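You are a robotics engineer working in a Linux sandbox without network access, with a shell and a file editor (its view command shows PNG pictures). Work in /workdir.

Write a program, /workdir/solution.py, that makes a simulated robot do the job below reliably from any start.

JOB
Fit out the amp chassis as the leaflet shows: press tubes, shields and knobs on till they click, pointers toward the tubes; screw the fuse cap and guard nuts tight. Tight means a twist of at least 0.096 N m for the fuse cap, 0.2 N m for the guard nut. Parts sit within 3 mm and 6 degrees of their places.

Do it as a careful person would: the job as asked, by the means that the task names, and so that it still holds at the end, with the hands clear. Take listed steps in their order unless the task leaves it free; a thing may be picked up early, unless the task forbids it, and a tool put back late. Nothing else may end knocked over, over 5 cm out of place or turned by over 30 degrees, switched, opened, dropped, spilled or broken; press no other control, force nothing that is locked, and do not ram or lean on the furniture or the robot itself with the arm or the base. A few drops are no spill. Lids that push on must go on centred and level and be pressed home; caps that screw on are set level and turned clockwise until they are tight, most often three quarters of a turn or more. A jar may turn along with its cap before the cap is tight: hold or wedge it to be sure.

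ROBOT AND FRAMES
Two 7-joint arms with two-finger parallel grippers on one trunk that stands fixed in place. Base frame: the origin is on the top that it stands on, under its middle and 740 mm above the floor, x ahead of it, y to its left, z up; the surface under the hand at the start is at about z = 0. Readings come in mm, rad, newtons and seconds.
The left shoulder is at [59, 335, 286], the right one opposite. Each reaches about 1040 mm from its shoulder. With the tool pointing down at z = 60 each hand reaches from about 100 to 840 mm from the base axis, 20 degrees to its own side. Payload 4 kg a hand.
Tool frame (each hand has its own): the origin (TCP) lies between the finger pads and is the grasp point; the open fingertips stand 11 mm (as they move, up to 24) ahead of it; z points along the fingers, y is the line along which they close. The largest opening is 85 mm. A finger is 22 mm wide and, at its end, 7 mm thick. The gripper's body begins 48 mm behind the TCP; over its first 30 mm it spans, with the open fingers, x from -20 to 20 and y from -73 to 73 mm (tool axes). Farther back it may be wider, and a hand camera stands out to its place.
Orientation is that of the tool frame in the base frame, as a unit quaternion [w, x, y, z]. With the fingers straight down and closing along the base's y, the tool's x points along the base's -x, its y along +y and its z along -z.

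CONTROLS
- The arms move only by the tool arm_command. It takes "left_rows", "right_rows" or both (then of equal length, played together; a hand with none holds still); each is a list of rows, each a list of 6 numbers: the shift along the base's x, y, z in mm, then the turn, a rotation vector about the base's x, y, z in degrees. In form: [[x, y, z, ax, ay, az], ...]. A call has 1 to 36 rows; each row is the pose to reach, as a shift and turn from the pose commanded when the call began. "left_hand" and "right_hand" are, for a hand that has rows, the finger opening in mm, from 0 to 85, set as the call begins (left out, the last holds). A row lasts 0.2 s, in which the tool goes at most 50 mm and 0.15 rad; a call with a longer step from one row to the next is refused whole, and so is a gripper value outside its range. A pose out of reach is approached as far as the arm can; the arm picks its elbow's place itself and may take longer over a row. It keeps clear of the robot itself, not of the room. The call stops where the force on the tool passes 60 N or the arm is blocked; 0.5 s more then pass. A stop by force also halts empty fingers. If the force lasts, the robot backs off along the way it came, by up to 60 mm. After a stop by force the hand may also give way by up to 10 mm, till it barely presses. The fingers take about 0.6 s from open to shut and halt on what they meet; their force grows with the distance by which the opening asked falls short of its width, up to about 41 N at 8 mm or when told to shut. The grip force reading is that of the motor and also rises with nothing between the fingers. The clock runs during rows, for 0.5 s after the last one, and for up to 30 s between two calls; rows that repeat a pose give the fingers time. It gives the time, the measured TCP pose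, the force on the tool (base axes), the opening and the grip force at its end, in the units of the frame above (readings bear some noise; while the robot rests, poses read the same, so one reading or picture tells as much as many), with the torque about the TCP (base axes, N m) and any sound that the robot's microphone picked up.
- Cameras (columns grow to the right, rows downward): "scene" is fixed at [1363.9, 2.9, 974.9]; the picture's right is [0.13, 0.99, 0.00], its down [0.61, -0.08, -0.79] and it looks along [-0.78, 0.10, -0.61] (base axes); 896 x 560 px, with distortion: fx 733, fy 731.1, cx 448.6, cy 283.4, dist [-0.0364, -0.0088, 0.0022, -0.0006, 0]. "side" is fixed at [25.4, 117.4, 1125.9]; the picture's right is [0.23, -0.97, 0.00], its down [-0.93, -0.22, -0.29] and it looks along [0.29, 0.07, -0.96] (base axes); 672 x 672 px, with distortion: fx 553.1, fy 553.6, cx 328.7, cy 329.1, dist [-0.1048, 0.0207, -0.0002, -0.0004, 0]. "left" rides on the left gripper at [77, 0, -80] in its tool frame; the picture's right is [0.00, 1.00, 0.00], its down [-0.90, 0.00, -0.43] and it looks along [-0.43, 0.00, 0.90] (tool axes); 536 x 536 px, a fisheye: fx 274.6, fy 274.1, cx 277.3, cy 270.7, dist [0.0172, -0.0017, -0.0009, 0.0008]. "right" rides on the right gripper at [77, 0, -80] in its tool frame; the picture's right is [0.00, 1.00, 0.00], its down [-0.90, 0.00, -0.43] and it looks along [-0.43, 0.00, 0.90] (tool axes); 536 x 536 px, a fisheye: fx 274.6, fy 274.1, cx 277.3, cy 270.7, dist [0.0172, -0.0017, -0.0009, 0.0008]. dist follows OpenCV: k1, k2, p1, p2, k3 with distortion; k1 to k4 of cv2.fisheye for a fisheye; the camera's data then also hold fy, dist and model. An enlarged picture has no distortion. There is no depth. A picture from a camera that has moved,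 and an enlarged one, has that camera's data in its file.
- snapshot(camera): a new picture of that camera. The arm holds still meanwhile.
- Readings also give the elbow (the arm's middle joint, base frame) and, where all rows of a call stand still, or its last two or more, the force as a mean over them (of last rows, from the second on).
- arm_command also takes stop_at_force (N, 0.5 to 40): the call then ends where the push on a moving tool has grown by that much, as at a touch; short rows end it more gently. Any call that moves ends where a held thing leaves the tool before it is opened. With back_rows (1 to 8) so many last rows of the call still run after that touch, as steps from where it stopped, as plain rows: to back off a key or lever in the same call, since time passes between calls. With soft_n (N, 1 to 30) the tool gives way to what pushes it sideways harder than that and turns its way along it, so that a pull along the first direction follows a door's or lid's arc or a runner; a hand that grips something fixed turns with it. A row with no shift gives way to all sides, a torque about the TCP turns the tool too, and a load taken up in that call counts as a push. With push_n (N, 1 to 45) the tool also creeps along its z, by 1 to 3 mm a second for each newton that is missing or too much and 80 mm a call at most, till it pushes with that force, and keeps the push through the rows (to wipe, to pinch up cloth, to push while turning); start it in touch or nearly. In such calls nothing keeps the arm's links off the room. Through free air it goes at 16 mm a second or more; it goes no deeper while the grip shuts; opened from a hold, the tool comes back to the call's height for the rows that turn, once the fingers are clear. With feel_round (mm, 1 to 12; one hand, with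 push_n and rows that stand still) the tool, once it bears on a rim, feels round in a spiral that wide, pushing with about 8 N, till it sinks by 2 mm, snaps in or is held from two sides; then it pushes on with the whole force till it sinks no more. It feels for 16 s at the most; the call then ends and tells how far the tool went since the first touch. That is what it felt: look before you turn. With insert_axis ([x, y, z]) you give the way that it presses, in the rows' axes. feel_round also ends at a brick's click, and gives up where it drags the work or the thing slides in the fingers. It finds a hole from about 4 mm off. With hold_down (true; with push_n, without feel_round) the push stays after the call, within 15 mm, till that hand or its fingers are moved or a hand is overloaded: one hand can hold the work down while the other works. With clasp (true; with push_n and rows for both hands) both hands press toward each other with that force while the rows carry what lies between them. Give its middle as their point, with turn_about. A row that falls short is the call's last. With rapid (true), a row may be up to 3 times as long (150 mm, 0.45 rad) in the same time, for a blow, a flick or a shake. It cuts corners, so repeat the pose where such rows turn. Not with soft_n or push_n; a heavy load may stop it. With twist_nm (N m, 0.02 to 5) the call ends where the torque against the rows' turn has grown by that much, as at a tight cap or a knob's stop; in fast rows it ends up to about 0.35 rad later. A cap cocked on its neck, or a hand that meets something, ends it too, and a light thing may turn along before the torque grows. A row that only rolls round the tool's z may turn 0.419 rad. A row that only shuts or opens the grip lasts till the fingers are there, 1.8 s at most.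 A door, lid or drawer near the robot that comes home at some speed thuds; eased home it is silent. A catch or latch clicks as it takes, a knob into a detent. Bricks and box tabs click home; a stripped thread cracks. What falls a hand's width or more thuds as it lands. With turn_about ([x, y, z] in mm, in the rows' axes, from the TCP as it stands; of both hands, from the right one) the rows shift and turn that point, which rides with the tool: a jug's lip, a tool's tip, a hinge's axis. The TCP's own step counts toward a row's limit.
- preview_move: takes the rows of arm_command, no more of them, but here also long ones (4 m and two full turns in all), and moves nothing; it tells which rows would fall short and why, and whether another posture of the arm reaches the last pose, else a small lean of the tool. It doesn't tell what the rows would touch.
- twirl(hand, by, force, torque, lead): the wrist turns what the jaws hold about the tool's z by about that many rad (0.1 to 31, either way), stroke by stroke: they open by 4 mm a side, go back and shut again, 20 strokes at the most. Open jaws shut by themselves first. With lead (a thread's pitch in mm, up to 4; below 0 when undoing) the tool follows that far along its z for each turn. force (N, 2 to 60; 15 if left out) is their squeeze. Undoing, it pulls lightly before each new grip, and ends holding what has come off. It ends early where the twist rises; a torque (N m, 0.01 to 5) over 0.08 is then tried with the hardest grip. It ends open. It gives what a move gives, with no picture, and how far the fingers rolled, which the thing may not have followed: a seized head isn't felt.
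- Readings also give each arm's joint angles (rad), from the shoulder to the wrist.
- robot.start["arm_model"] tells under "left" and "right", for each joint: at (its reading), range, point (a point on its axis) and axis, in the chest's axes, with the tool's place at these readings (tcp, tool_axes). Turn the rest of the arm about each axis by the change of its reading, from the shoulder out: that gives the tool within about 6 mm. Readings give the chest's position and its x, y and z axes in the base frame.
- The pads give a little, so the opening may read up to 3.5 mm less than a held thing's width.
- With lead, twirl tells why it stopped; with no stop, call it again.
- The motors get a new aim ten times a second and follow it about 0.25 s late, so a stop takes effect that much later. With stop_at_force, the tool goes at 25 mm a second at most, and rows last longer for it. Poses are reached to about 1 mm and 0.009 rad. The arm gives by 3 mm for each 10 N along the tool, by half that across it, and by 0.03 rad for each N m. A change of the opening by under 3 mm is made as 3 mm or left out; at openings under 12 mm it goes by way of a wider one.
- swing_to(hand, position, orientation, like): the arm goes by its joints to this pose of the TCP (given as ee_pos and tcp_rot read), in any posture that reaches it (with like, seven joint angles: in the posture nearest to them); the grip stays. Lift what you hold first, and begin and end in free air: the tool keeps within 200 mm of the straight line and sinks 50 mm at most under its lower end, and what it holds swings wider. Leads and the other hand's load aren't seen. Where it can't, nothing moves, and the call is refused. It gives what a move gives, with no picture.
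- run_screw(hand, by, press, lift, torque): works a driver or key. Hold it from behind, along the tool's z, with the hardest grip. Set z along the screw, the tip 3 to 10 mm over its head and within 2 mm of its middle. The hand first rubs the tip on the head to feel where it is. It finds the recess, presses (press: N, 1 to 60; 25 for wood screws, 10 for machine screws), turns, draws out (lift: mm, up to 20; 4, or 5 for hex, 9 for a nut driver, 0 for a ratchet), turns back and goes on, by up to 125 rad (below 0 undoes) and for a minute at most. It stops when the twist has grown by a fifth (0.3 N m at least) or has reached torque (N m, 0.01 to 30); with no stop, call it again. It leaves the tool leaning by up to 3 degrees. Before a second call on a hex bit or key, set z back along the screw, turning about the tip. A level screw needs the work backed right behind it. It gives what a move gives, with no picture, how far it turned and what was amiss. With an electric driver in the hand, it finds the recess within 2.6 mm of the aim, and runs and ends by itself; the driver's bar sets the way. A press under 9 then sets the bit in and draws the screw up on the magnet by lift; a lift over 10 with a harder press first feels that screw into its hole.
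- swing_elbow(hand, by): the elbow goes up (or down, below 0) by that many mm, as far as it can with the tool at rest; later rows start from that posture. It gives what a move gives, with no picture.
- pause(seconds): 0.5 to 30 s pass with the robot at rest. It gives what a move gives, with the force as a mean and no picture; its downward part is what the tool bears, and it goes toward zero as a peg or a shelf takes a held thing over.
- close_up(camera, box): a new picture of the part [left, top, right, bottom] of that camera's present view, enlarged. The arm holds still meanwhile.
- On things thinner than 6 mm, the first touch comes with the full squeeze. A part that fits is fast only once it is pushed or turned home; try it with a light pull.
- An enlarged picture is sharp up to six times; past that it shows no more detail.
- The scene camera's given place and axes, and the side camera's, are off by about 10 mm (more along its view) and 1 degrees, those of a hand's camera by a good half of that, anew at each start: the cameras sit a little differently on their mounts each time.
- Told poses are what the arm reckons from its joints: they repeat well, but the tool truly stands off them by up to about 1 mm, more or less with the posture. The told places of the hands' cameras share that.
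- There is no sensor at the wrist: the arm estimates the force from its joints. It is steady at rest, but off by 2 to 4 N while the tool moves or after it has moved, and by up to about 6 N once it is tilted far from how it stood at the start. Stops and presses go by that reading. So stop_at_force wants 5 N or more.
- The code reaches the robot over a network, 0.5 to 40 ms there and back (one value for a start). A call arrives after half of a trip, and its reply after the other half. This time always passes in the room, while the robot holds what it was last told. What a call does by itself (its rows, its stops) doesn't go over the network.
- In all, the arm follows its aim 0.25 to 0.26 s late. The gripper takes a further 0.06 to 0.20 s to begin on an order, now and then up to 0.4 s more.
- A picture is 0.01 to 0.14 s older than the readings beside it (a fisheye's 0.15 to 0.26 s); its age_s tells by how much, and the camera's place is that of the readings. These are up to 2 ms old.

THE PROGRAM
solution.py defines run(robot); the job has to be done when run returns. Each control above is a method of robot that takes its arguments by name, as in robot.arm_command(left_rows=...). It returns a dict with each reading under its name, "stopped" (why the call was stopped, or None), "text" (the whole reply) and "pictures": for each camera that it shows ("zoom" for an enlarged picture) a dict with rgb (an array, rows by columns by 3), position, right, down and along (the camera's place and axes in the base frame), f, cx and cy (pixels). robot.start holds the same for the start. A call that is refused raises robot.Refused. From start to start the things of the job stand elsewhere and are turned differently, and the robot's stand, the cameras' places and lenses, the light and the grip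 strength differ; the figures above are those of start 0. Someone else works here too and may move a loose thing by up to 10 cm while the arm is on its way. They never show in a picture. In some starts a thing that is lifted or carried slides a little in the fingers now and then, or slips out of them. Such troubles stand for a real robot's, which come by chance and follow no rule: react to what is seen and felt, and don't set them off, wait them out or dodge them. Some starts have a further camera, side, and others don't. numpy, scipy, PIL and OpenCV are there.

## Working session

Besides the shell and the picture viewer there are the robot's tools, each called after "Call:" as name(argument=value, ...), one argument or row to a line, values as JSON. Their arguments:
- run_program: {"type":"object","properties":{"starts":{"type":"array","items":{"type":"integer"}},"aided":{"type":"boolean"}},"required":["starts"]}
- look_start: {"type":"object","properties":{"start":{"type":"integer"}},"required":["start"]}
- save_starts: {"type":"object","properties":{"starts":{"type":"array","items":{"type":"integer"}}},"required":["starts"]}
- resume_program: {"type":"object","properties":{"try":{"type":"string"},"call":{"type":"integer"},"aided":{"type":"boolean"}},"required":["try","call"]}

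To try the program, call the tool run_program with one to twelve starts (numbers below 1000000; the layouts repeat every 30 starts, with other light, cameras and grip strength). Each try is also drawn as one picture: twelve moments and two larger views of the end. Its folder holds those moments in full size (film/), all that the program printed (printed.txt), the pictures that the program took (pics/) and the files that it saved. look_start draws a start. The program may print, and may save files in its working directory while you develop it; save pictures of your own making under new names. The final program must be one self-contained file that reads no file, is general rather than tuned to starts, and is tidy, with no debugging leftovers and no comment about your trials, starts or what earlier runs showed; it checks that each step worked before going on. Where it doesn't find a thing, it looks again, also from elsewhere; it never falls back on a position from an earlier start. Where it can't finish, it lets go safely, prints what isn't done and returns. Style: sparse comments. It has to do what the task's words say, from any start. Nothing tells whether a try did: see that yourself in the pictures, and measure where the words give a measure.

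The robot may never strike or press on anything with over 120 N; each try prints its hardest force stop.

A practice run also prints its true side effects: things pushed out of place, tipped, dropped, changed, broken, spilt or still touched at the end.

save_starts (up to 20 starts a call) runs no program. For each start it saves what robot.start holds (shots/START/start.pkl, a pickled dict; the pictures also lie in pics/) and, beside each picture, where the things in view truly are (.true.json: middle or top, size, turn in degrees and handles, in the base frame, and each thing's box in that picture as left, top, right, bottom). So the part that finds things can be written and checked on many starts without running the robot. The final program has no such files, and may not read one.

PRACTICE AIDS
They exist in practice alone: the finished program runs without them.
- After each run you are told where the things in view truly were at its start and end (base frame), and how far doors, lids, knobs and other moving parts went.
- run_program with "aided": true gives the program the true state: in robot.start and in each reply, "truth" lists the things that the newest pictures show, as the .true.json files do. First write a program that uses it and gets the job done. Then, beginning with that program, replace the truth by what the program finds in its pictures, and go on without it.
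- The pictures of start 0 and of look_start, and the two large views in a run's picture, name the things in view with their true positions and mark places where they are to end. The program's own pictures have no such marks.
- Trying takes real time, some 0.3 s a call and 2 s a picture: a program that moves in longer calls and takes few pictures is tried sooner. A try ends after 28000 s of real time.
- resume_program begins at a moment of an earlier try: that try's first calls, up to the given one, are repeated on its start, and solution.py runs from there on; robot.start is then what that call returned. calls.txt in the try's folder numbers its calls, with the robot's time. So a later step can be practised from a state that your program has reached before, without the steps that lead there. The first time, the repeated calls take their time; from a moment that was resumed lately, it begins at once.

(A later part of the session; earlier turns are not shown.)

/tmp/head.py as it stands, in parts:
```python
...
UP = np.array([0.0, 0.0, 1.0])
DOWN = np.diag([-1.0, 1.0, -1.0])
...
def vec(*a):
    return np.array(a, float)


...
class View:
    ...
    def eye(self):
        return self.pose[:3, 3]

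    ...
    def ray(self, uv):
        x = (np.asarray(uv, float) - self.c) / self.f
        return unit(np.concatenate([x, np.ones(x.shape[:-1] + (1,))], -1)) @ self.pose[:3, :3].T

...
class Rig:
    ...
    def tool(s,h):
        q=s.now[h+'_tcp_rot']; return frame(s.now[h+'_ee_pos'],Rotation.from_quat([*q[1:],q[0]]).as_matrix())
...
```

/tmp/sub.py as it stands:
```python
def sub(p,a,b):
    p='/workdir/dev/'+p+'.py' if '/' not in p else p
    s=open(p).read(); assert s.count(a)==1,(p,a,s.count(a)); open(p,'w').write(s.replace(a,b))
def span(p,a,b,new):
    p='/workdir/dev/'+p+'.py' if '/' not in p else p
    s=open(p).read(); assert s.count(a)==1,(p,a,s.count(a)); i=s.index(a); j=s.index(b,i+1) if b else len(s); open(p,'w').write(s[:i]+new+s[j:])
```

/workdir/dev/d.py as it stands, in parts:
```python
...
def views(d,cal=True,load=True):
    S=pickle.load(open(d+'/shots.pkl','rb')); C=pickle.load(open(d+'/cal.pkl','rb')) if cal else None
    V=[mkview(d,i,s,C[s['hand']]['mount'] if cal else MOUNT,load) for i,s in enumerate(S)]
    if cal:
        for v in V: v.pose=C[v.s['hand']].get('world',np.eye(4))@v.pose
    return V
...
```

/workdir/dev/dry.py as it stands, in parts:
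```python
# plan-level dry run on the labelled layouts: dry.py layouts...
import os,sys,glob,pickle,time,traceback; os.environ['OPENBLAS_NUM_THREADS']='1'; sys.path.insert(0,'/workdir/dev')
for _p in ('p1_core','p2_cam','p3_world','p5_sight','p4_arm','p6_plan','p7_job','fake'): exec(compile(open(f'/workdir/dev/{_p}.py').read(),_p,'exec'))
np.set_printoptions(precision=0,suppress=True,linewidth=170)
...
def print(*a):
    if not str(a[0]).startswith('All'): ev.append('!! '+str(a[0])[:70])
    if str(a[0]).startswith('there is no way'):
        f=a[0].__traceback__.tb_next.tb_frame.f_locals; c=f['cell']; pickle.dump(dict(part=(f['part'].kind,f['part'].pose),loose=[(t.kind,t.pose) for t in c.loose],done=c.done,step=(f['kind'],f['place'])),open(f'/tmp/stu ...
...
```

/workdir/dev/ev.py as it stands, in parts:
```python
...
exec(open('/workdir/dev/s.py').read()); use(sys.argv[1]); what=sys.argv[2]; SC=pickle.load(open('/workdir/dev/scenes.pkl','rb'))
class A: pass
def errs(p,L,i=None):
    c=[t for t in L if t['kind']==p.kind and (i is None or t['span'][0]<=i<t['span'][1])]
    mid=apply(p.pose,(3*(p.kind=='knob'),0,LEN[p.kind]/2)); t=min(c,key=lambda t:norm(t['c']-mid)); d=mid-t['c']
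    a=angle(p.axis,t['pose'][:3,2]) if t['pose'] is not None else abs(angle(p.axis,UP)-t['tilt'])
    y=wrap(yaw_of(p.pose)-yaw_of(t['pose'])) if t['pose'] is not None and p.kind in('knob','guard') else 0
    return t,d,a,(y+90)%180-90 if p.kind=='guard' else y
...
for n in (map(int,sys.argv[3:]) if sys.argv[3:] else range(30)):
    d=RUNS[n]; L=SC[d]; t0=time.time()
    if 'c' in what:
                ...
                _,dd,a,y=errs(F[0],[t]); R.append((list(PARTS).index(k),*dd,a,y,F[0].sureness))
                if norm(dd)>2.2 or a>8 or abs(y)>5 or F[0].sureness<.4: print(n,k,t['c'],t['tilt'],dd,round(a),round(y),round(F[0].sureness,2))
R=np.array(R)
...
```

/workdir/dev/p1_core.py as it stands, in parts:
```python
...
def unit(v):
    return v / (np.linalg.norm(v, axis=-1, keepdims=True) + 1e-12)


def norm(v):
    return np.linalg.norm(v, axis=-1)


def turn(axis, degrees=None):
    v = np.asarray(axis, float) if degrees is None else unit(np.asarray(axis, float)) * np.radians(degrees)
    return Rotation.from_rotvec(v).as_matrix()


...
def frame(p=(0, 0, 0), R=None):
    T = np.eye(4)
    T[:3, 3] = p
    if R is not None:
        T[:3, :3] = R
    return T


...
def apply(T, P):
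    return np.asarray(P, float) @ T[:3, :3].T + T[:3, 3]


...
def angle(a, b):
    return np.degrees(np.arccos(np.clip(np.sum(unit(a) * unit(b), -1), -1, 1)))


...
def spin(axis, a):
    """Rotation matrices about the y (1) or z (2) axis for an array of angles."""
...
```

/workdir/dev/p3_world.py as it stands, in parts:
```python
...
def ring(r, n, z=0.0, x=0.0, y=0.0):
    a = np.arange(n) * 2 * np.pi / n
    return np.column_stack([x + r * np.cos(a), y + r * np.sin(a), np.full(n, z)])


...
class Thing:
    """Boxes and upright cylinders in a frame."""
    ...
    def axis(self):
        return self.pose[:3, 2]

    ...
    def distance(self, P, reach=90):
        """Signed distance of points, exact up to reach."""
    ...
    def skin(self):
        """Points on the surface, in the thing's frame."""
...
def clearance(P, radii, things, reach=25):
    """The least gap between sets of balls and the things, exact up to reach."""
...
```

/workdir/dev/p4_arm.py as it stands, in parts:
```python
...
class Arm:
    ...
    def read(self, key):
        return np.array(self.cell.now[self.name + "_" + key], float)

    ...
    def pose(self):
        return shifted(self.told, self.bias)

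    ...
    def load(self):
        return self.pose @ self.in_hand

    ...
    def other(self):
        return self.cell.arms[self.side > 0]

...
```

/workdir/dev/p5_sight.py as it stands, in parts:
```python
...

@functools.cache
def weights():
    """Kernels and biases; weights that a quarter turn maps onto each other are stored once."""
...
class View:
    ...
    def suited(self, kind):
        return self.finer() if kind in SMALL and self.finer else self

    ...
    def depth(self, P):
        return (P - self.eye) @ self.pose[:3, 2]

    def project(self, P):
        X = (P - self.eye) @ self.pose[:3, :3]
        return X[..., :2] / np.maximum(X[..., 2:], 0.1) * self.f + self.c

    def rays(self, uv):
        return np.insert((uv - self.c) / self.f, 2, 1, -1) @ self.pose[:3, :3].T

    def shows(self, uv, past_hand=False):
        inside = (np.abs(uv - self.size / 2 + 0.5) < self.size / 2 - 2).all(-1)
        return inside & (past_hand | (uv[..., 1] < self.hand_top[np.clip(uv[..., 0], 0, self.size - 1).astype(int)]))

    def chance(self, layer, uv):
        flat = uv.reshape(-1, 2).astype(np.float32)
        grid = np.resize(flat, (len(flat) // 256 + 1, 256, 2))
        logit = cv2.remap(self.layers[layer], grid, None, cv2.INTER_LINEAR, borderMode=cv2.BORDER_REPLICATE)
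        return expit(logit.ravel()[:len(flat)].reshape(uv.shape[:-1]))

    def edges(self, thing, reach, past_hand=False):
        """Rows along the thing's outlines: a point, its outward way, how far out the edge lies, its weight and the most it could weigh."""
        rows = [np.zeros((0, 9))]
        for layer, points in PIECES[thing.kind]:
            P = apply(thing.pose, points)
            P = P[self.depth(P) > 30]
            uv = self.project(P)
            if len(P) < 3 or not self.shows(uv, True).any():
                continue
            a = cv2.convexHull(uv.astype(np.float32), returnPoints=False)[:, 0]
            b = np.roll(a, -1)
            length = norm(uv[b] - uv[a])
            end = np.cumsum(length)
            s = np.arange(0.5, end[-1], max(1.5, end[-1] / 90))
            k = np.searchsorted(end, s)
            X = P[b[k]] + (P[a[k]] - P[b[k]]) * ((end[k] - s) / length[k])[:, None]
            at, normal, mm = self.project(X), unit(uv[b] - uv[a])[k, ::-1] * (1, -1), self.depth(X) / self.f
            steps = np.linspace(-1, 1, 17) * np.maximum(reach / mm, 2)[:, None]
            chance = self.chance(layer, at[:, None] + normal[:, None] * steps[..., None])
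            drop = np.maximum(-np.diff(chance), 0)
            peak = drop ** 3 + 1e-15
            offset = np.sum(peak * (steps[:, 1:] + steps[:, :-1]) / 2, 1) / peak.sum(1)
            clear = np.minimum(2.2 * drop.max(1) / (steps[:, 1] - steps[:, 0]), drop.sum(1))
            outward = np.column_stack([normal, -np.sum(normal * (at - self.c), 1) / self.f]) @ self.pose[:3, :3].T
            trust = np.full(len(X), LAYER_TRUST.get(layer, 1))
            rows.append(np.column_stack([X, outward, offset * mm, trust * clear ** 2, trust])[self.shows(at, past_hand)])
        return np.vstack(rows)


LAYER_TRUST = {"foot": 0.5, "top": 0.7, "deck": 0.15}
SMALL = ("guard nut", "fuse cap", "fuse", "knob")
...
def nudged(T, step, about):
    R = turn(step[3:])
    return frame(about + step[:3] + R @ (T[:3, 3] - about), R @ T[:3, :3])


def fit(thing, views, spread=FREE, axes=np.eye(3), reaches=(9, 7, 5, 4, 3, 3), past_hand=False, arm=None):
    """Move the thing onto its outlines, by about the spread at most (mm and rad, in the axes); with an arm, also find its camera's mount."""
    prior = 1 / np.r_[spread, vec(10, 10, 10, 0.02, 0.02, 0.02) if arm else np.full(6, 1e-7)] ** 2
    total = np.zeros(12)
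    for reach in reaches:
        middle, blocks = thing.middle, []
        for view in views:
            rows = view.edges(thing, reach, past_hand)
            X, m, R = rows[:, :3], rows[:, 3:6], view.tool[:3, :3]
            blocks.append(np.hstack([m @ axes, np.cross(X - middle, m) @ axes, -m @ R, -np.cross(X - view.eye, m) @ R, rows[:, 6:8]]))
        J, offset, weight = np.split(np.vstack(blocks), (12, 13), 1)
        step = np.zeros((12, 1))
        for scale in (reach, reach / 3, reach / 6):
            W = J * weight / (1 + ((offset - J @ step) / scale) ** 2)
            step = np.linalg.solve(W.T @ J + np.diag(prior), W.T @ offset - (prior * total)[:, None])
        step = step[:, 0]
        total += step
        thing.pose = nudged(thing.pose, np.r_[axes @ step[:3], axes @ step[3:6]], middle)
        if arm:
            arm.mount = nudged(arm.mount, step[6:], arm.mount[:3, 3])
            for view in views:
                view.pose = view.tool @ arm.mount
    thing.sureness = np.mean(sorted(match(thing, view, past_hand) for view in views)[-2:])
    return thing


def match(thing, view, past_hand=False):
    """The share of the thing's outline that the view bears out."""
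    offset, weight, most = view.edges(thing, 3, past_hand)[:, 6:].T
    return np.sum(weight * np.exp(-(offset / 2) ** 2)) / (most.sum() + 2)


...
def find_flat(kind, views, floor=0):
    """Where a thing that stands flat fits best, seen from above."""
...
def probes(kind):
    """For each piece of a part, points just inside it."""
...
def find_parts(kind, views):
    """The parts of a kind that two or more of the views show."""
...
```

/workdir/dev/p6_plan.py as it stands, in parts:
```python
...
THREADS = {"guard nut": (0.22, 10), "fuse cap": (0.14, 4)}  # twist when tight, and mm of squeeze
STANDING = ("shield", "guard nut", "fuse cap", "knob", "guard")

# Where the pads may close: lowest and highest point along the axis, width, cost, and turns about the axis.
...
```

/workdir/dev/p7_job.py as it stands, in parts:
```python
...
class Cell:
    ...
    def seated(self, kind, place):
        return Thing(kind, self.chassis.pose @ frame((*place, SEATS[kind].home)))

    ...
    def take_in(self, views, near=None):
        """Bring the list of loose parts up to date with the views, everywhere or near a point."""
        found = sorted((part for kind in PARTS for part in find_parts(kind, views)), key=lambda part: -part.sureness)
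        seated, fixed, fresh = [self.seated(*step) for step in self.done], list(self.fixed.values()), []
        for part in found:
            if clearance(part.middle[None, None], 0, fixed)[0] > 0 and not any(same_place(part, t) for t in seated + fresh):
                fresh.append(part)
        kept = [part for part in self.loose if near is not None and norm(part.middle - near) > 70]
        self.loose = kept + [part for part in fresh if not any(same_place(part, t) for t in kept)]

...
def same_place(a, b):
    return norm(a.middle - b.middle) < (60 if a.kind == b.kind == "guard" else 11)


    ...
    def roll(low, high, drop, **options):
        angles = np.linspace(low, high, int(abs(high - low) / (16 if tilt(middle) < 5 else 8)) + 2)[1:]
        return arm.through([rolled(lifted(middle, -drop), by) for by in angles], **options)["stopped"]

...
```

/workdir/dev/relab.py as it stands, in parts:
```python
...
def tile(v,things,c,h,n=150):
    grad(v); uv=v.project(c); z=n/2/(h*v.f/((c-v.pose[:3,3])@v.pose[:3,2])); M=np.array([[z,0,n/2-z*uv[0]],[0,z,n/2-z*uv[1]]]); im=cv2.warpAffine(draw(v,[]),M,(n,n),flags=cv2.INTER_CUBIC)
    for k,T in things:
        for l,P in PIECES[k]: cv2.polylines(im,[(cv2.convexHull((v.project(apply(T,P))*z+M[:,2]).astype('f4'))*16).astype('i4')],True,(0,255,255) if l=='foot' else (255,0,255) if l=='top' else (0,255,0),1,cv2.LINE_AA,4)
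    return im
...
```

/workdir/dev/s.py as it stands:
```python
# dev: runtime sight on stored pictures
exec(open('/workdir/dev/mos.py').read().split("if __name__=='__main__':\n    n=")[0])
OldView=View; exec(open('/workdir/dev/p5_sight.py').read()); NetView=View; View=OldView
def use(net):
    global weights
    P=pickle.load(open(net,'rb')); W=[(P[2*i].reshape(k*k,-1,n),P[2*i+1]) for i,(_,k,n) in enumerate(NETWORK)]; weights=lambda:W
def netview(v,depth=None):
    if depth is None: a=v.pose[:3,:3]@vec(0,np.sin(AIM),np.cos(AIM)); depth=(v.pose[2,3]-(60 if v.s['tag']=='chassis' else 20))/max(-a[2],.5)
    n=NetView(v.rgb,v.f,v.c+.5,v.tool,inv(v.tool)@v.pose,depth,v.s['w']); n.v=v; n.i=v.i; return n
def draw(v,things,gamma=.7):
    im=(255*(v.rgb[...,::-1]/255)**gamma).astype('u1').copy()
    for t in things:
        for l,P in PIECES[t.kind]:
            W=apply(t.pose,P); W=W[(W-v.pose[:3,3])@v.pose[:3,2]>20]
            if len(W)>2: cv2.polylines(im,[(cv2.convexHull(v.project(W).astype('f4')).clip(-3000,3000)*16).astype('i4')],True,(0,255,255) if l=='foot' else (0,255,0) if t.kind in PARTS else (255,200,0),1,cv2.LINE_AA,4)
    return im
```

```bash
cd /workdir && cat > dev/lay.py <<'EOF'
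# lay.py net kind runs... : crops with the net's layers
import sys; _a=sys.argv; sys.argv=['x',_a[1],'z']
exec(open('/workdir/dev/ev.py').read().split("R=[]; ")[0]); kind=_a[2]
def groups(n,kinds=None):
    d=RUNS[n]; L=SC[d]; V=views(d)
    for tag,g in itertools.groupby([v for v in V if v.s['tag'] in NAME],lambda v:(v.s['tag'],v.s['hand'])):
        g=list(g); k=NAME[tag[0]]
        if kinds and k not in kinds: continue
        for j in range(0,len(g)-2,3):
            W=[netview(v) for v in g[j:j+3]]; aim=lambda c:sum(angle(c-w.eye,w.pose[:3,:3]@vec(0,np.sin(AIM),np.cos(AIM))) for w in W)
            yield k,min([t for t in L if t['kind']==k],key=lambda t:aim(t['c'])),W
def show(w,k,c,poses,N=130):
    v=w.v; h=LEN[k]/2+14; out=[]
    for u,src in ((v,draw(v,[])),(w.suited(k),None)):
        if src is None: src=(255*expit(np.dstack([u.layers['top'],u.layers[PIECES[k][0][0]],u.layers['foot']]))).astype('u1')
        uv=u.project(c); z=N/2/(h*u.f/w.depth(c)); M=np.array([[z,0,N/2-z*uv[0]],[0,z,N/2-z*uv[1]]]); im=cv2.warpAffine(src,M,(N,N),flags=cv2.INTER_LINEAR)
        if u is not v:
            for T,col in zip(poses,((255,255,255),(128,128,128))):
                for l,P in PIECES[k]: cv2.polylines(im,[(cv2.convexHull((u.project(apply(T,P))*z+M[:,2]).astype('f4'))*16).astype('i4')],True,col,1,cv2.LINE_AA,4)
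        out.append(im)
    return np.hstack(out)
def grid(ims,n):
    ims=ims+[ims[0]*0]*(-len(ims)%n); return np.vstack([np.hstack(ims[i:i+n]) for i in range(0,len(ims),n)])
if __name__=='__main__' and _a[3:]:
    ims=[]
    for n in map(int,_a[3:]):
        for k,t,W in groups(n,kind.split(',')): ims.append(np.hstack([show(w,k,t['c'],[t['pose']]*(t['pose'] is not None)) for w in W]))
    cv2.imwrite('/workdir/view/a.png',grid(ims,2))
EOF
python3 dev/lay.py net2.pkl "knob,guard nut" 0 1 3 4 8 12
```

```text
(no output)
```

View /workdir/view/a.png

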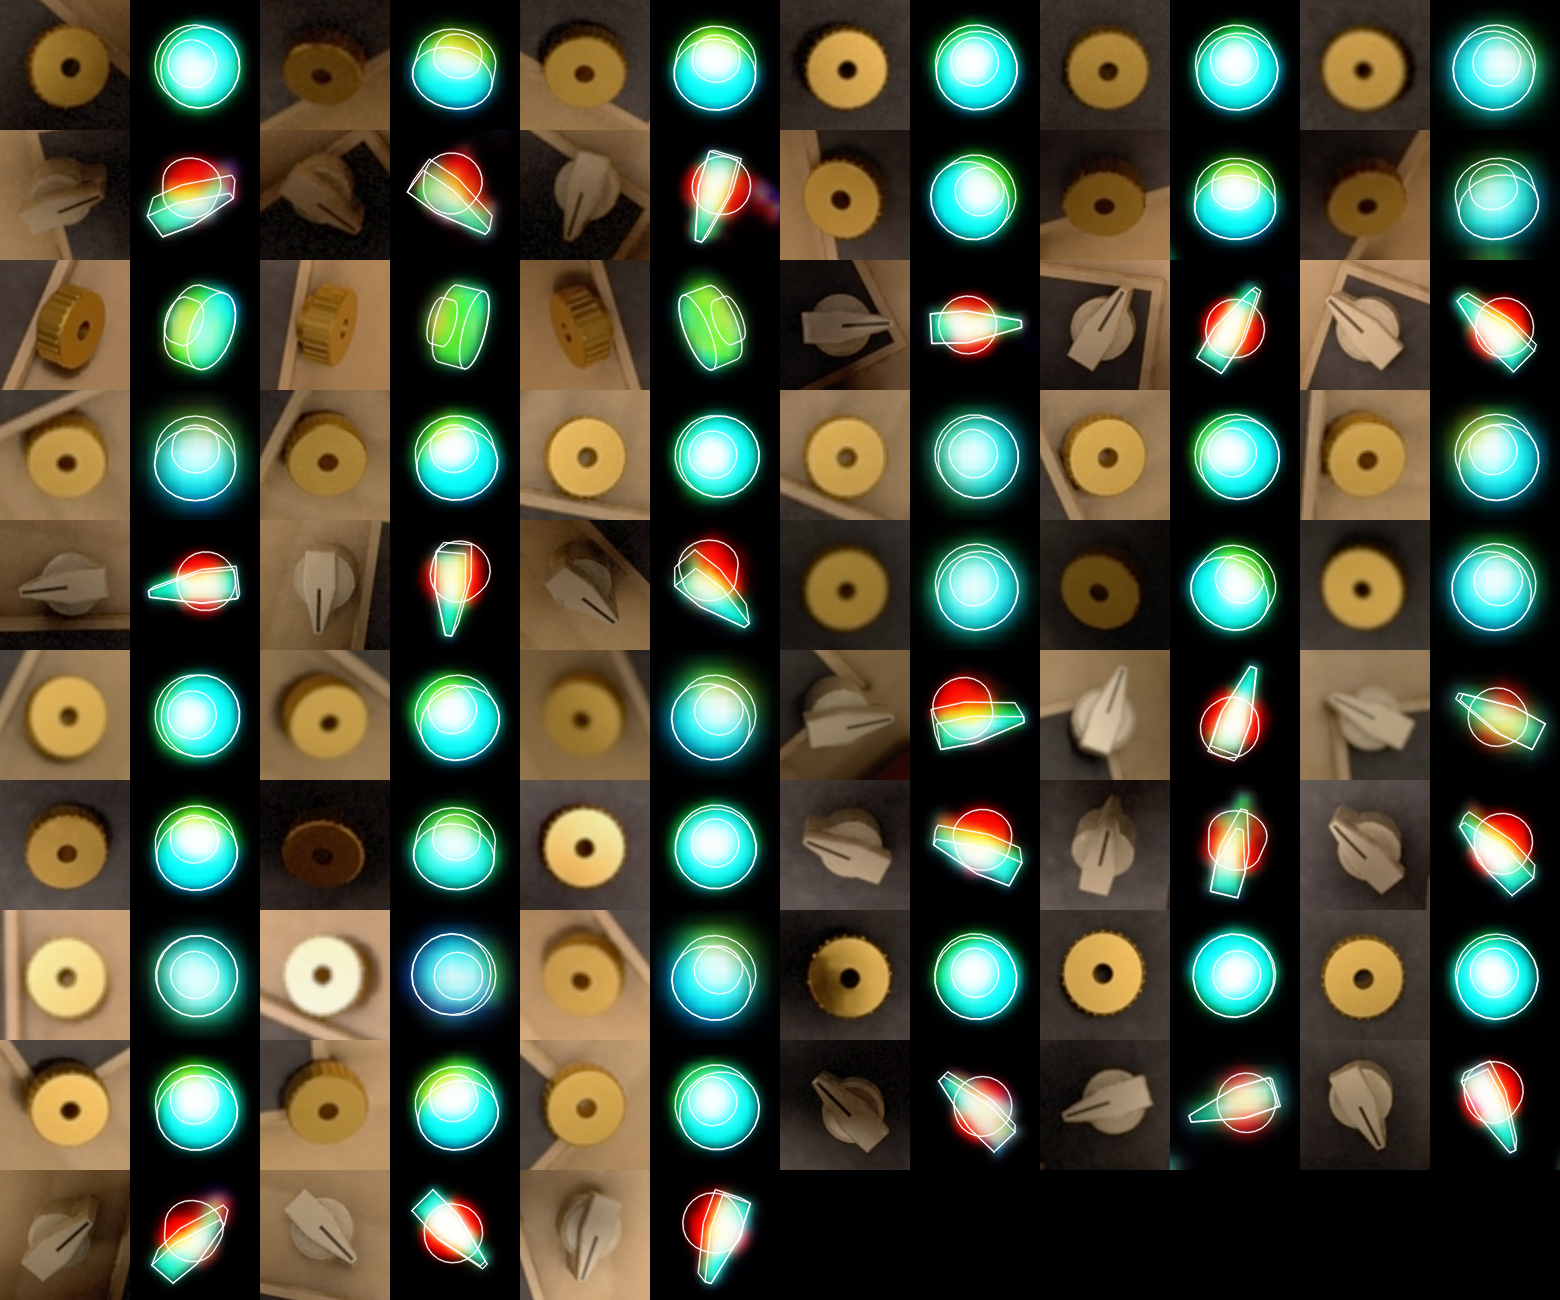

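```bash
cd /workdir && cat > /tmp/e.py <<'EOF'
import sys; sys.argv=['x','net2.pkl','x']
exec(open('/workdir/dev/lay.py').read()); ims=[]
for n in (1,2,4,10,12,17,20,26):
    for k,t,W in groups(n,('preamp tube','shield','power tube','rectifier')):
        F=[p for p in find_parts(k,W) if norm(p.middle-t['c'])<15]
        if F:
            _,dd,a,y=errs(F[0],[t])
            if a<8 and norm(dd)<3.4: continue
        ims.append(np.hstack([show(w,k,t['c'],[t['pose']]+[p.pose for p in F[:1]],150) for w in W])); print(n,k,[round(angle(w.eye-t['c'],UP)) for w in W],[round(angle(a.eye-t['c'],b.eye-t['c'])) for a,b in itertools.combinations(W,2)],F and (dd,angle(F[0].axis,UP).round(),fit(Thing(k,t['pose']),W,reaches=()).sureness.round(2),F[0].sureness.round(2)))
cv2.imwrite('/workdir/view/a.png',grid(ims,2))
EOF
python3 /tmp/e.py
```

```text
1 preamp tube [29, 13, 11] [26, 35, 10] (array([ 0.39,  1.37, -0.84]), np.float64(83.0), np.float64(0.52), np.float64(0.7))
1 preamp tube [32, 20, 17] [32, 43, 15] (array([ 0.96,  0.79, -1.2 ]), np.float64(76.0), np.float64(0.48), np.float64(0.54))
1 shield [3, 19, 29] [16, 32, 47] []
2 preamp tube [7, 16, 27] [16, 31, 18] (array([ 1.28,  0.63, -0.12]), np.float64(76.0), np.float64(0.57), np.float64(0.68))
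4 preamp tube [17, 14, 21] [21, 36, 17] (array([ 1.25,  0.68, -1.16]), np.float64(80.0), np.float64(0.59), np.float64(0.67))
10 preamp tube [43, 8, 17] [40, 55, 15] (array([ 0.36,  1.99, -3.28]), np.float64(3.0), np.float64(0.56), np.float64(0.66))
10 power tube [27, 13, 9] [14, 35, 21] (array([ 0.89,  0.67, -3.99]), np.float64(92.0), np.float64(0.6), np.float64(0.67))
12 power tube [13, 16, 22] [27, 25, 19] (array([-0.43, -0.08, -3.49]), np.float64(95.0), np.float64(0.62), np.float64(0.69))
12 shield [11, 8, 13] [2, 4, 5] (array([-2.13, -0.76, -4.  ]), np.float64(55.0), np.float64(0.56), np.float64(0.51))
17 preamp tube [15, 15, 6] [6, 10, 11] (array([ 0.54, -0.18, -4.18]), np.float64(2.0), np.float64(0.66), np.float64(0.7))
17 preamp tube [14, 9, 7] [7, 16, 13] (array([ 0.74, -0.39,  0.84]), np.float64(80.0), np.float64(0.67), np.float64(0.72))
17 shield [16, 5, 4] [10, 13, 4] (array([-0.24, -1.5 , -7.05]), np.float64(65.0), np.float64(0.51), np.float64(0.56))
20 power tube [17, 14, 15] [26, 11, 16] (array([-0.42, -0.8 , -4.2 ]), np.float64(88.0), np.float64(0.6), np.float64(0.63))
26 shield [5, 14, 13] [14, 16, 9] (array([1.97, 0.77, 7.9 ]), np.float64(90.0), np.float64(0.48), np.float64(0.47))
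```

View /workdir/view/a.png

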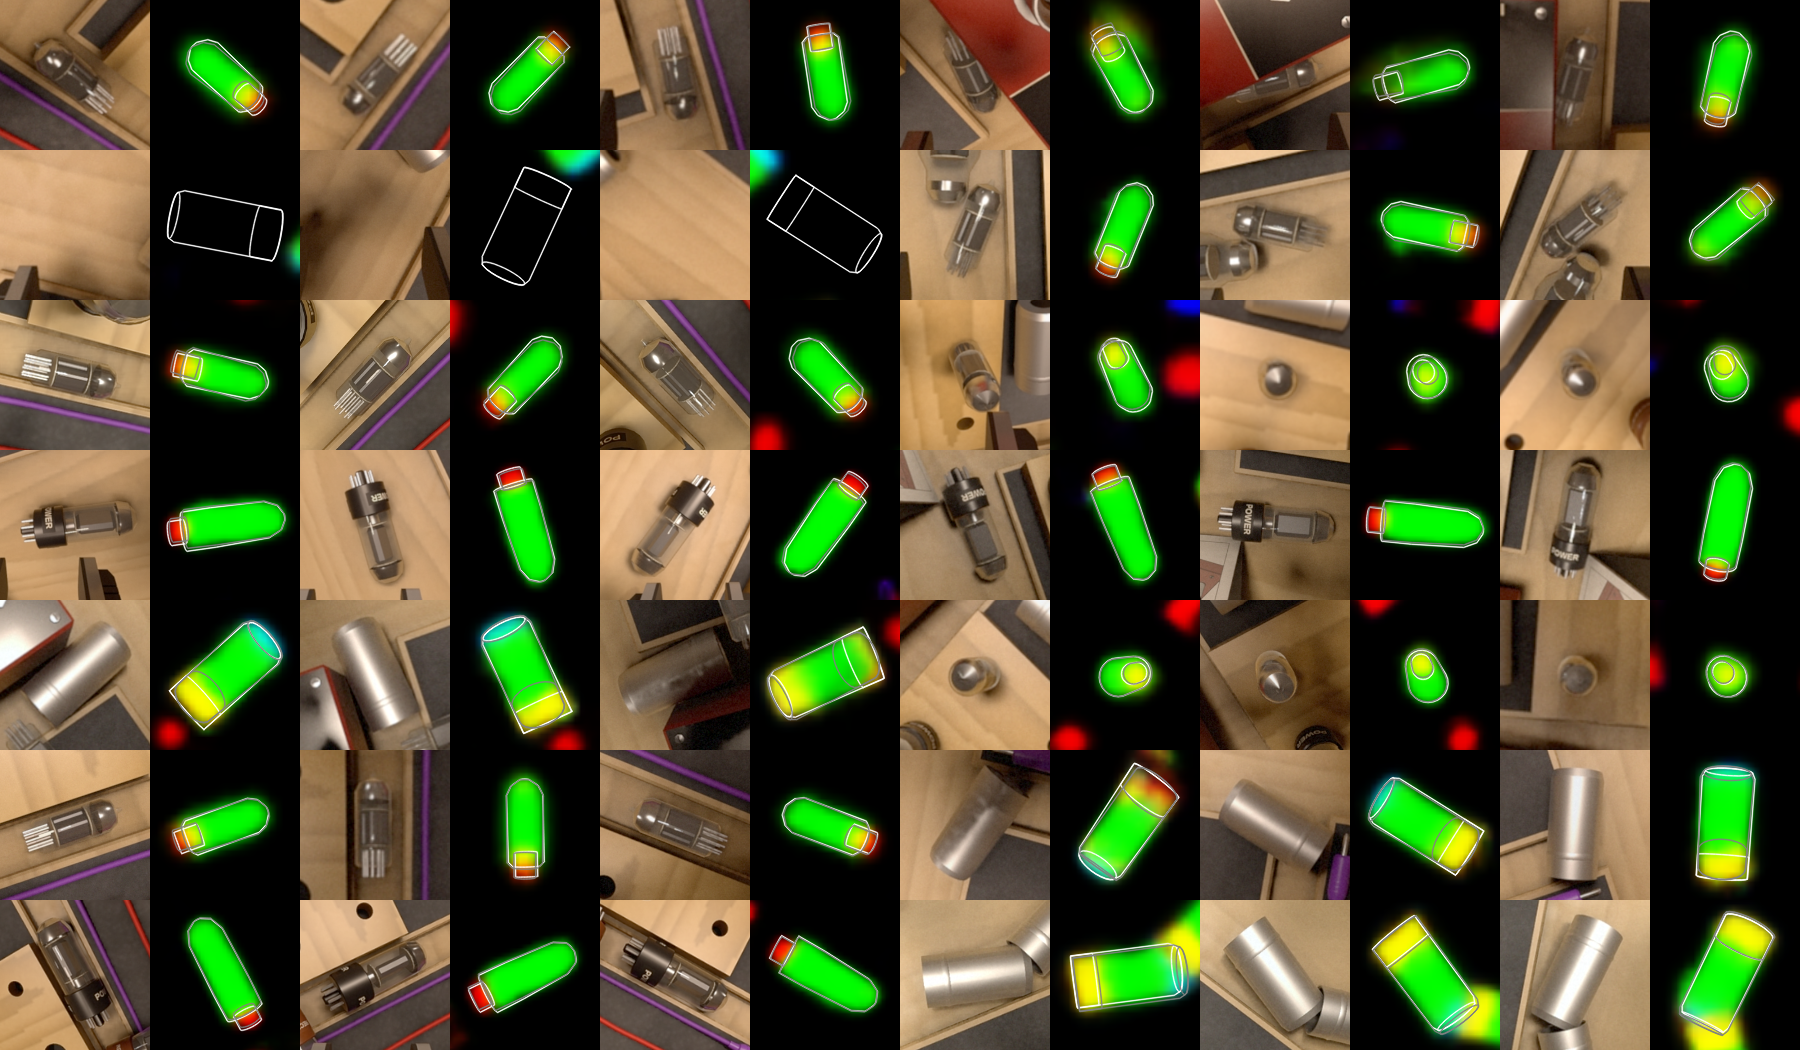

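```bash
cd /workdir && cat > /tmp/e.py <<'EOF'
import pickle,numpy as np
O=pickle.load(open('/tmp/ghost.pkl','rb')); np.set_printoptions(precision=2,suppress=True,linewidth=160)
F=np.array([[o[3]<10,o[5],np.mean(o[6] or [0]),np.median(o[6] or [0]),np.mean(o[7] or [0]),np.mean(o[8] or [0]),np.mean(np.sqrt(np.array(o[7] or [0])*(o[8] or [0]))),len(o[6])] for o in O])
for tp in (1,0):
    f=F[F[:,0]==tp]; print(tp,len(f)); print(np.percentile(f[:,1:],[1,5,25,50,75,95,99],axis=0))
EOF
python3 /tmp/e.py
```

```text
1 510
[[0.25 0.16 0.17 0.   0.32 0.   4.  ]
 [0.3  0.2  0.21 0.   0.55 0.01 6.  ]
 [0.46 0.33 0.35 0.56 0.88 0.7  7.  ]
 [0.59 0.48 0.5  0.63 0.98 0.77 8.  ]
 [0.66 0.56 0.58 0.69 0.99 0.81 8.  ]
 [0.73 0.64 0.67 0.77 1.   0.86 9.  ]
 [0.76 0.69 0.7  0.8  1.   0.88 9.  ]]
0 169
[[0.2  0.05 0.   0.01 0.1  0.06 2.  ]
 [0.21 0.06 0.   0.02 0.14 0.08 4.4 ]
 [0.23 0.1  0.06 0.06 0.47 0.14 7.  ]
 [0.27 0.16 0.12 0.12 0.84 0.22 8.  ]
 [0.32 0.2  0.18 0.22 0.98 0.37 8.  ]
 [0.45 0.27 0.25 0.39 0.99 0.6  9.  ]
 [0.52 0.32 0.3  0.53 1.   0.7  9.  ]]
```

```bash
cd /workdir && cat > /tmp/e.py <<'EOF'
exec(open('/tmp/sub.py').read())
span('p5_sight','@functools.cache\ndef probes(',None,'''def contrast(kind, p, R, views, depth):
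    """For a batch of middles and turns of a part, how much more its layers hold that far inside its outlines than outside."""
    ways, middle, total = ring(1, 24)[:, :2], Thing(kind, np.eye(4)).middle, 0
    for (layer, points), view in itertools.product(PIECES[kind], views):
        uv = view.project((points[::1 + len(points) // 48] - middle) @ R.swapaxes(1, 2) + p[:, None])
        rim = np.take_along_axis(uv, (uv @ ways[::2].T).argmax(1)[..., None], 1).repeat(2, 1)
        rim, step = (rim + np.roll(rim, -1, 1)) / 2, ways * max(depth * view.f / view.depth(p[0]), 0.8)
        drop = view.chance(layer, rim - step) - view.chance(layer, rim + step)
        total = total + LAYER_TRUST.get(layer, 1) * (drop * view.shows(rim)).mean(1)
    return total


def search(kind, centre, views):
    """The part, with its middle near the centre, that the views bear out best."""
    rng, middle = np.random.default_rng(0), Thing(kind, np.eye(4)).middle
    resting = [spin(2, np.radians(np.arange(0, 360, 20))) @ spin(1, np.radians(lean)) for lean, _ in RESTS[kind]]
    R = np.vstack([*resting, Rotation.random(200, rng).as_matrix()])
    R = R[np.argsort(-contrast(kind, np.tile(centre, (len(R), 1)), R, views, 4))]
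    seeds = []
    for r in R:
        seeds += [r] * all(angle(r.T, other.T)[2 * (kind != "knob"):].max() > 35 for other in seeds[:12])
    p, R = np.tile(centre, (len(seeds[:12]), 1)), np.array(seeds[:12])
    for size, kept in ((1, 8), (0.7, 6), (0.5, 4), (0.35, 3), (0.25, 3)):
        noise = rng.normal(size=(len(p), 24, 6)) * size * (np.arange(24) > 0)[:, None]
        p, R = (p[:, None] + noise[..., :3] * (1.5, 1.5, 3)).reshape(-1, 3), turn(0.2 * noise[..., 3:].reshape(-1, 3)) @ R.repeat(24, 0)
        score = contrast(kind, p, R, views, 1.5 + 2 * size).reshape(-1, 24)
        best = (score.argmax(1) + 24 * np.arange(len(score)))[np.argsort(-score.max(1))[:kept]]
        p, R = p[best], R[best]
    parts = [fit(Thing(kind, frame(at - r @ middle, r)), views, reaches=(6, 4, 3, 3, 3)) for at, r in zip(p, R)]
    part = max(parts, key=lambda part: part.sureness + 0.02 * part.axis[2])
    if kind == "fuse" and part.axis[2] < 0:
        part.pose = part.pose @ frame(2 * middle, DOWN)
    return part


# How a part rests: its lean, and the height of its middle over what it rests on.
RESTS = {"power tube": [(0, 49), (93.4, 16.2)], "rectifier": [(0, 53.8), (89.5, 17.2)], "preamp tube": [(0, 39), (90, 10.4)],
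         "shield": [(0, 31.2), (90, 15.9)], "guard nut": [(0, 6.6), (90, 12.3)], "fuse cap": [(0, 11.6), (90, 12.1)],
         "fuse": [(0, 16), (90, 3.1)], "knob": [(0, 10.6)]}
STANDING = ("shield", "guard nut", "fuse cap", "knob", "guard")


def at_rest(part, views, ground):
    """The part put down exactly on the table, the felt or the deck, if it can be there and the views agree."""
    lean, options = angle(part.axis, UP), []
    for (rest, height), floor in itertools.product(RESTS[part.kind], (0, 8, DECK)):
        if abs(lean - rest) < 22 and abs(floor + height - part.middle[2]) < 7:
            step = np.r_[0, 0, floor + height - part.middle[2], unit(np.cross(UP, part.axis)) * np.radians(rest - lean)]
            exact = fit(Thing(part.kind, nudged(part.pose, step, part.middle)), views, FLAT, reaches=(4, 3, 3))
            gaps = [clearance(P[None], 0, ground)[0] for P in (apply(exact.pose, exact.skin()), exact.middle[None] - height * UP)]
            stable = gaps[0] > -3 and gaps[1] < 1.5 if rest or part.kind in STANDING else floor == 8
            options += [exact] * bool(stable and exact.sureness > 0.85 * part.sureness)
    return max(options, key=lambda option: option.sureness, default=part)


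def find_parts(kind, views, ground):
    """The parts of a kind that two or more of the views show."""
    if kind == "guard":
        guard = find_flat(kind, views, 8)
        return [guard] if guard and fit(guard, views, vec(30, 30, 9, 0.02, 0.02, 1), reaches=(18, 12, 8, 5, 4, 3)).sureness > 0.2 else []
    layer, heights, views = PIECES[kind][0][0], np.arange(2, 170, 1.5)[:, None], [view.suited(kind) for view in views]
    P = [np.zeros((0, 3))]
    for view in views:
        heat = expit(view.layers["core"]) * expit(view.layers[layer])
        uv = np.argwhere((heat > 0.08) & (heat == cv2.dilate(heat, np.ones((5, 5)))))[:, ::-1]
        P += [view.eye + ray * (heights - view.eye[2]) / min(ray[2], -0.3) for ray in view.rays(uv[view.shows(uv)])]
    P = np.vstack(P)
    if not len(P):
        return []
    uv = np.array([view.project(P) for view in views])
    shown = np.array([view.shows(at) for view, at in zip(views, uv)])
    votes = np.array([np.sqrt(view.chance("core", at) * view.chance(layer, at)) for view, at in zip(views, uv)]) * shown
    found = []
    while (support := (votes.sum(0) - votes.max(0)) * (votes.sum(0) > 0.3 * shown.sum(0))).max() > 0.3:
        best = support.argmax()
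        near = [views[k] for rank, k in enumerate(np.argsort(-votes[:, best])[:6]) if rank < 2 or votes[k, best] > 0.15]
        part = at_rest(search(kind, P[best], near), near, ground)
        votes *= norm(uv - uv[:, best:best + 1]) > 3.5
        if part.sureness > 0.2:
            found.append(part)
    return sorted(found, key=lambda part: -part.sureness)
''')
sub('p6_plan','STANDING = ("shield", "guard nut", "fuse cap", "knob", "guard")\n','')
sub('p5_sight','''            rows.append(np.column_stack([X, outward, offset * mm, trust * clear ** 2, trust])[self.shows(at, past_hand)])
        return np.vstack(rows)''','''            rows.append(np.column_stack([X, outward, offset * mm, trust * clear ** 2, trust])[self.shows(at, past_hand)])
        return rows''')
sub('p5_sight','Rows along the thing\'s outlines: a point,','Rows along each outline: a point,')
span('p5_sight','        middle, blocks = thing.middle, []','        step = np.zeros((12, 1))','''        middle, blocks = thing.middle, []
        for view in views:
            for rows in view.edges(thing, reach, past_hand):
                X, m, R, weight = rows[:, :3], rows[:, 3:6], view.tool[:3, :3], rows[:, 7:8]
                J = np.hstack([m @ axes, np.cross(X - middle, m) @ axes, -m @ R, -np.cross(X - view.eye, m) @ R, rows[:, 6:7]])
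                # An outline may come out a little too wide or too narrow all round.
                blocks.append(np.hstack([J - (weight * J).sum(0) / (weight.sum() + SWELL), weight]))
        J, offset, weight = np.split(np.vstack(blocks), (12, 13), 1)
''')
sub('p5_sight','view.edges(thing, 3, past_hand)[:, 6:].T','np.vstack(view.edges(thing, 3, past_hand))[:, 6:].T')
sub('p5_sight','LAYER_TRUST = ','SWELL = 3\nLAYER_TRUST = ')
sub('p5_sight','''np.mean(sorted(match(thing, view, past_hand) for view in views)[-2:])''','''np.mean(sorted(match(thing, view, past_hand) for view in views)[-max(2, len(views) // 2):])''')
span('p7_job','        found = sorted((part for kind in PARTS','        kept = ','''        seated, fixed, fresh = [self.seated(*step) for step in self.done], list(self.fixed.values()), []
        for part in sorted((p for kind in PARTS for p in find_parts(kind, views, fixed)), key=lambda part: -part.sureness):
            if clearance(part.middle[None, None], 0, fixed)[0] > -2 and not any(same_place(part, t) for t in seated + fresh):
                fresh.append(part)
''')
sub('p7_job','''    return norm(a.middle - b.middle) < (60 if a.kind == b.kind == "guard" else 11)''','''    if a.kind == b.kind == "guard":
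        return True
    return min(a.distance(b.middle[None])[0], b.distance(a.middle[None])[0]) < 2''')
s=open('/workdir/dev/ev.py').read().replace('find_parts(k,W)','find_parts(k,W,GR)').replace("d=RUNS[n]; L=SC[d]; t0","d=RUNS[n]; L=SC[d]; GR=ground(L); t0").replace("class A: pass","class A: pass\ndef ground(L): return [Thing(t['kind'],t['pose']) for t in L if t['kind'] not in PARTS]+[Thing('table',np.eye(4))]\nif 'SWELL' in os.environ: SWELL=float(os.environ['SWELL'])")
s=s.replace("norm(dd)>2.2 or a>8 or abs(y)>5 or F[0].sureness<.4","norm(dd)>3 or a>8 or abs(y)>5 or F[0].sureness<.4")
open('/workdir/dev/ev.py','w').write('import os\n'+s)
EOF
python3 /tmp/e.py; (python3 dev/ev.py net2.pkl s 0 1 2 3 4 5 6 7 8 9 10 11 > /tmp/ev_s.txt 2>&1;  python3 dev/ev.py net2.pkl c >> /tmp/ev_s.txt 2>&1 ) & python3 dev/ev.py net2.pkl p; wait; cat /tmp/ev_s.txt
```

```text
1 MISS shield [181. 205.  16.] 90
8 shield [191. 297.  20.] 83 [-0.29  0.36 -4.1 ] 7 0 0.52
8 fuse cap [ 386. -203.   12.] 89 [ 1.12 -1.36  2.66] 92 0 0.3
11 shield [199. 190.  21.] 81 [-0.59 -0.05 -5.1 ] 9 0 0.57
13 preamp tube [213. 420.  18.] 83 [-0.86  0.61  2.4 ] 12 0 0.66
14 guard nut [ 521. -401.    8.] 13 [ 0.03  0.6  -1.4 ] 13 0 0.73
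17 guard nut [ 523. -404.   12.] 90 [-0.07  0.16  0.3 ] 1 0 0.36
20 guard nut [ 516. -520.   11.] 50 [-0.54  0.22 -3.  ] 5 0 0.36
20 knob [ 206. -421.   13.] 23 [-2.9   0.88 -1.38] 1 0 0.47
23 power tube [463. 292.  35.] 58 [-0.73  0.08  4.28] 4 0 0.55
23 fuse [ 395. -255.   24.] 0 [ 0.03  0.09 -0.  ] 0 0 0.38
23 fuse cap [ 536. -248.   12.] 90 [0.45 0.03 0.1 ] 91 0 0.47
24 knob [156. -89.  13.] 24 [-1.6   0.12  1.46] 15 -1 0.51
25 guard nut [ 514. -179.    8.] 15 [ 0.32  1.17 -1.4 ] 15 0 0.69
27 shield [192. 250.  20.] 82 [-1.59  1.06 -4.1 ] 8 0 0.54
27 fuse [ 403. -368.   24.] 0 [-0.39 -0.14 -4.36] 4 0 0.56
27 fuse cap [ 545. -424.   12.] 90 [-0.11  0.86  0.1 ] 179 0 0.49
29 power tube [446. 379.  22.] 103 [ 1.16  0.26 -5.8 ] 10 0 0.54
29 rectifier [528. 202.  18.] 88 [-0.86  0.15  3.05] 1 0 0.72
29 guard nut [ 318. -317.   10.] 41 [-2.14 -2.28 -1.09] 1 0 0.48
29 knob [ 180. -435.   11.] 0 [-4.11 -2.36 -0.4 ] 0 0 0.59
power tube 60 [-0.07  0.12  0.2   0.56  0.    0.66] [0.9  1.07 0.52 2.31 0.   0.71]
rectifier 30 [ 0.09 -0.21 -0.2   0.26  0.    0.7 ] [0.94 0.97 2.8  3.01 0.   0.74]
guard 30 [-0.41 -0.42  0.08  0.51  0.04  0.49] [1.   1.07 0.69 1.25 0.47 0.55]
guard nut 56 [ 0.02 -0.11 -0.4   0.    0.    0.78] [1.07 0.74 1.4  3.84 0.   0.81]
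preamp tube 88 [0.12 0.34 0.4  1.24 0.   0.67] [1.1  1.02 0.4  3.25 0.   0.71]
shield 88 [-0.05  0.17 -0.1   0.49  0.    0.63] [1.03 0.86 0.2  2.17 0.   0.69]
fuse 30 [-0.34 -0.14 -0.    0.    0.    0.47] [0.97 0.66 0.   0.   0.   0.52]
fuse cap 27 [-0.08 -0.09 -0.4   0.    0.    0.75] [ 1.12  1.04  0.4  39.56  0.    0.8 ]
knob 30 [-0.32 -0.05 -0.4   0.   -0.36  0.58] [1.61 1.17 0.4  0.   1.48 0.64]
0 [] MISS [] 7.5
1 ['BAD power tube 5.6 7 0.59', 'BAD guard nut 4.6 19 0.33'] MISS [('shield', [93.0, 172.0, 16.0]), ('knob', [225.19352039302217, -413.36517569098874, 18.5])] 8.3
2 ['FP shield [  8.  -7. 136.] 0.30'] MISS [] 6.8
3 [] MISS [] 6.9
4 [] MISS [] 7.2
5 [] MISS [] 6.9
6 [] MISS [] 8.6
7 [] MISS [] 10.5
8 ['FP shield [-10.   1. 132.] 0.24'] MISS [] 13.5
9 [] MISS [] 12.7
10 [] MISS [] 8.6
11 ['FP shield [ -9.  -0. 133.] 0.23'] MISS [] 9.0
[[ 0.19  0.    0.29]
 [ 0.44  0.    0.38]
 [ 0.96  0.09  0.57]
 [ 2.71  2.99  0.7 ]
 [ 7.92 13.91  0.74]]
[ 0.02 -0.07  0.1  -0.02 -0.05 -0.19  0.17 -0.03 -0.14  0.18  0.76] 
 [0.1  0.08 0.24 0.06 0.5  0.51 0.35 0.21 0.2  0.29 0.01]
```

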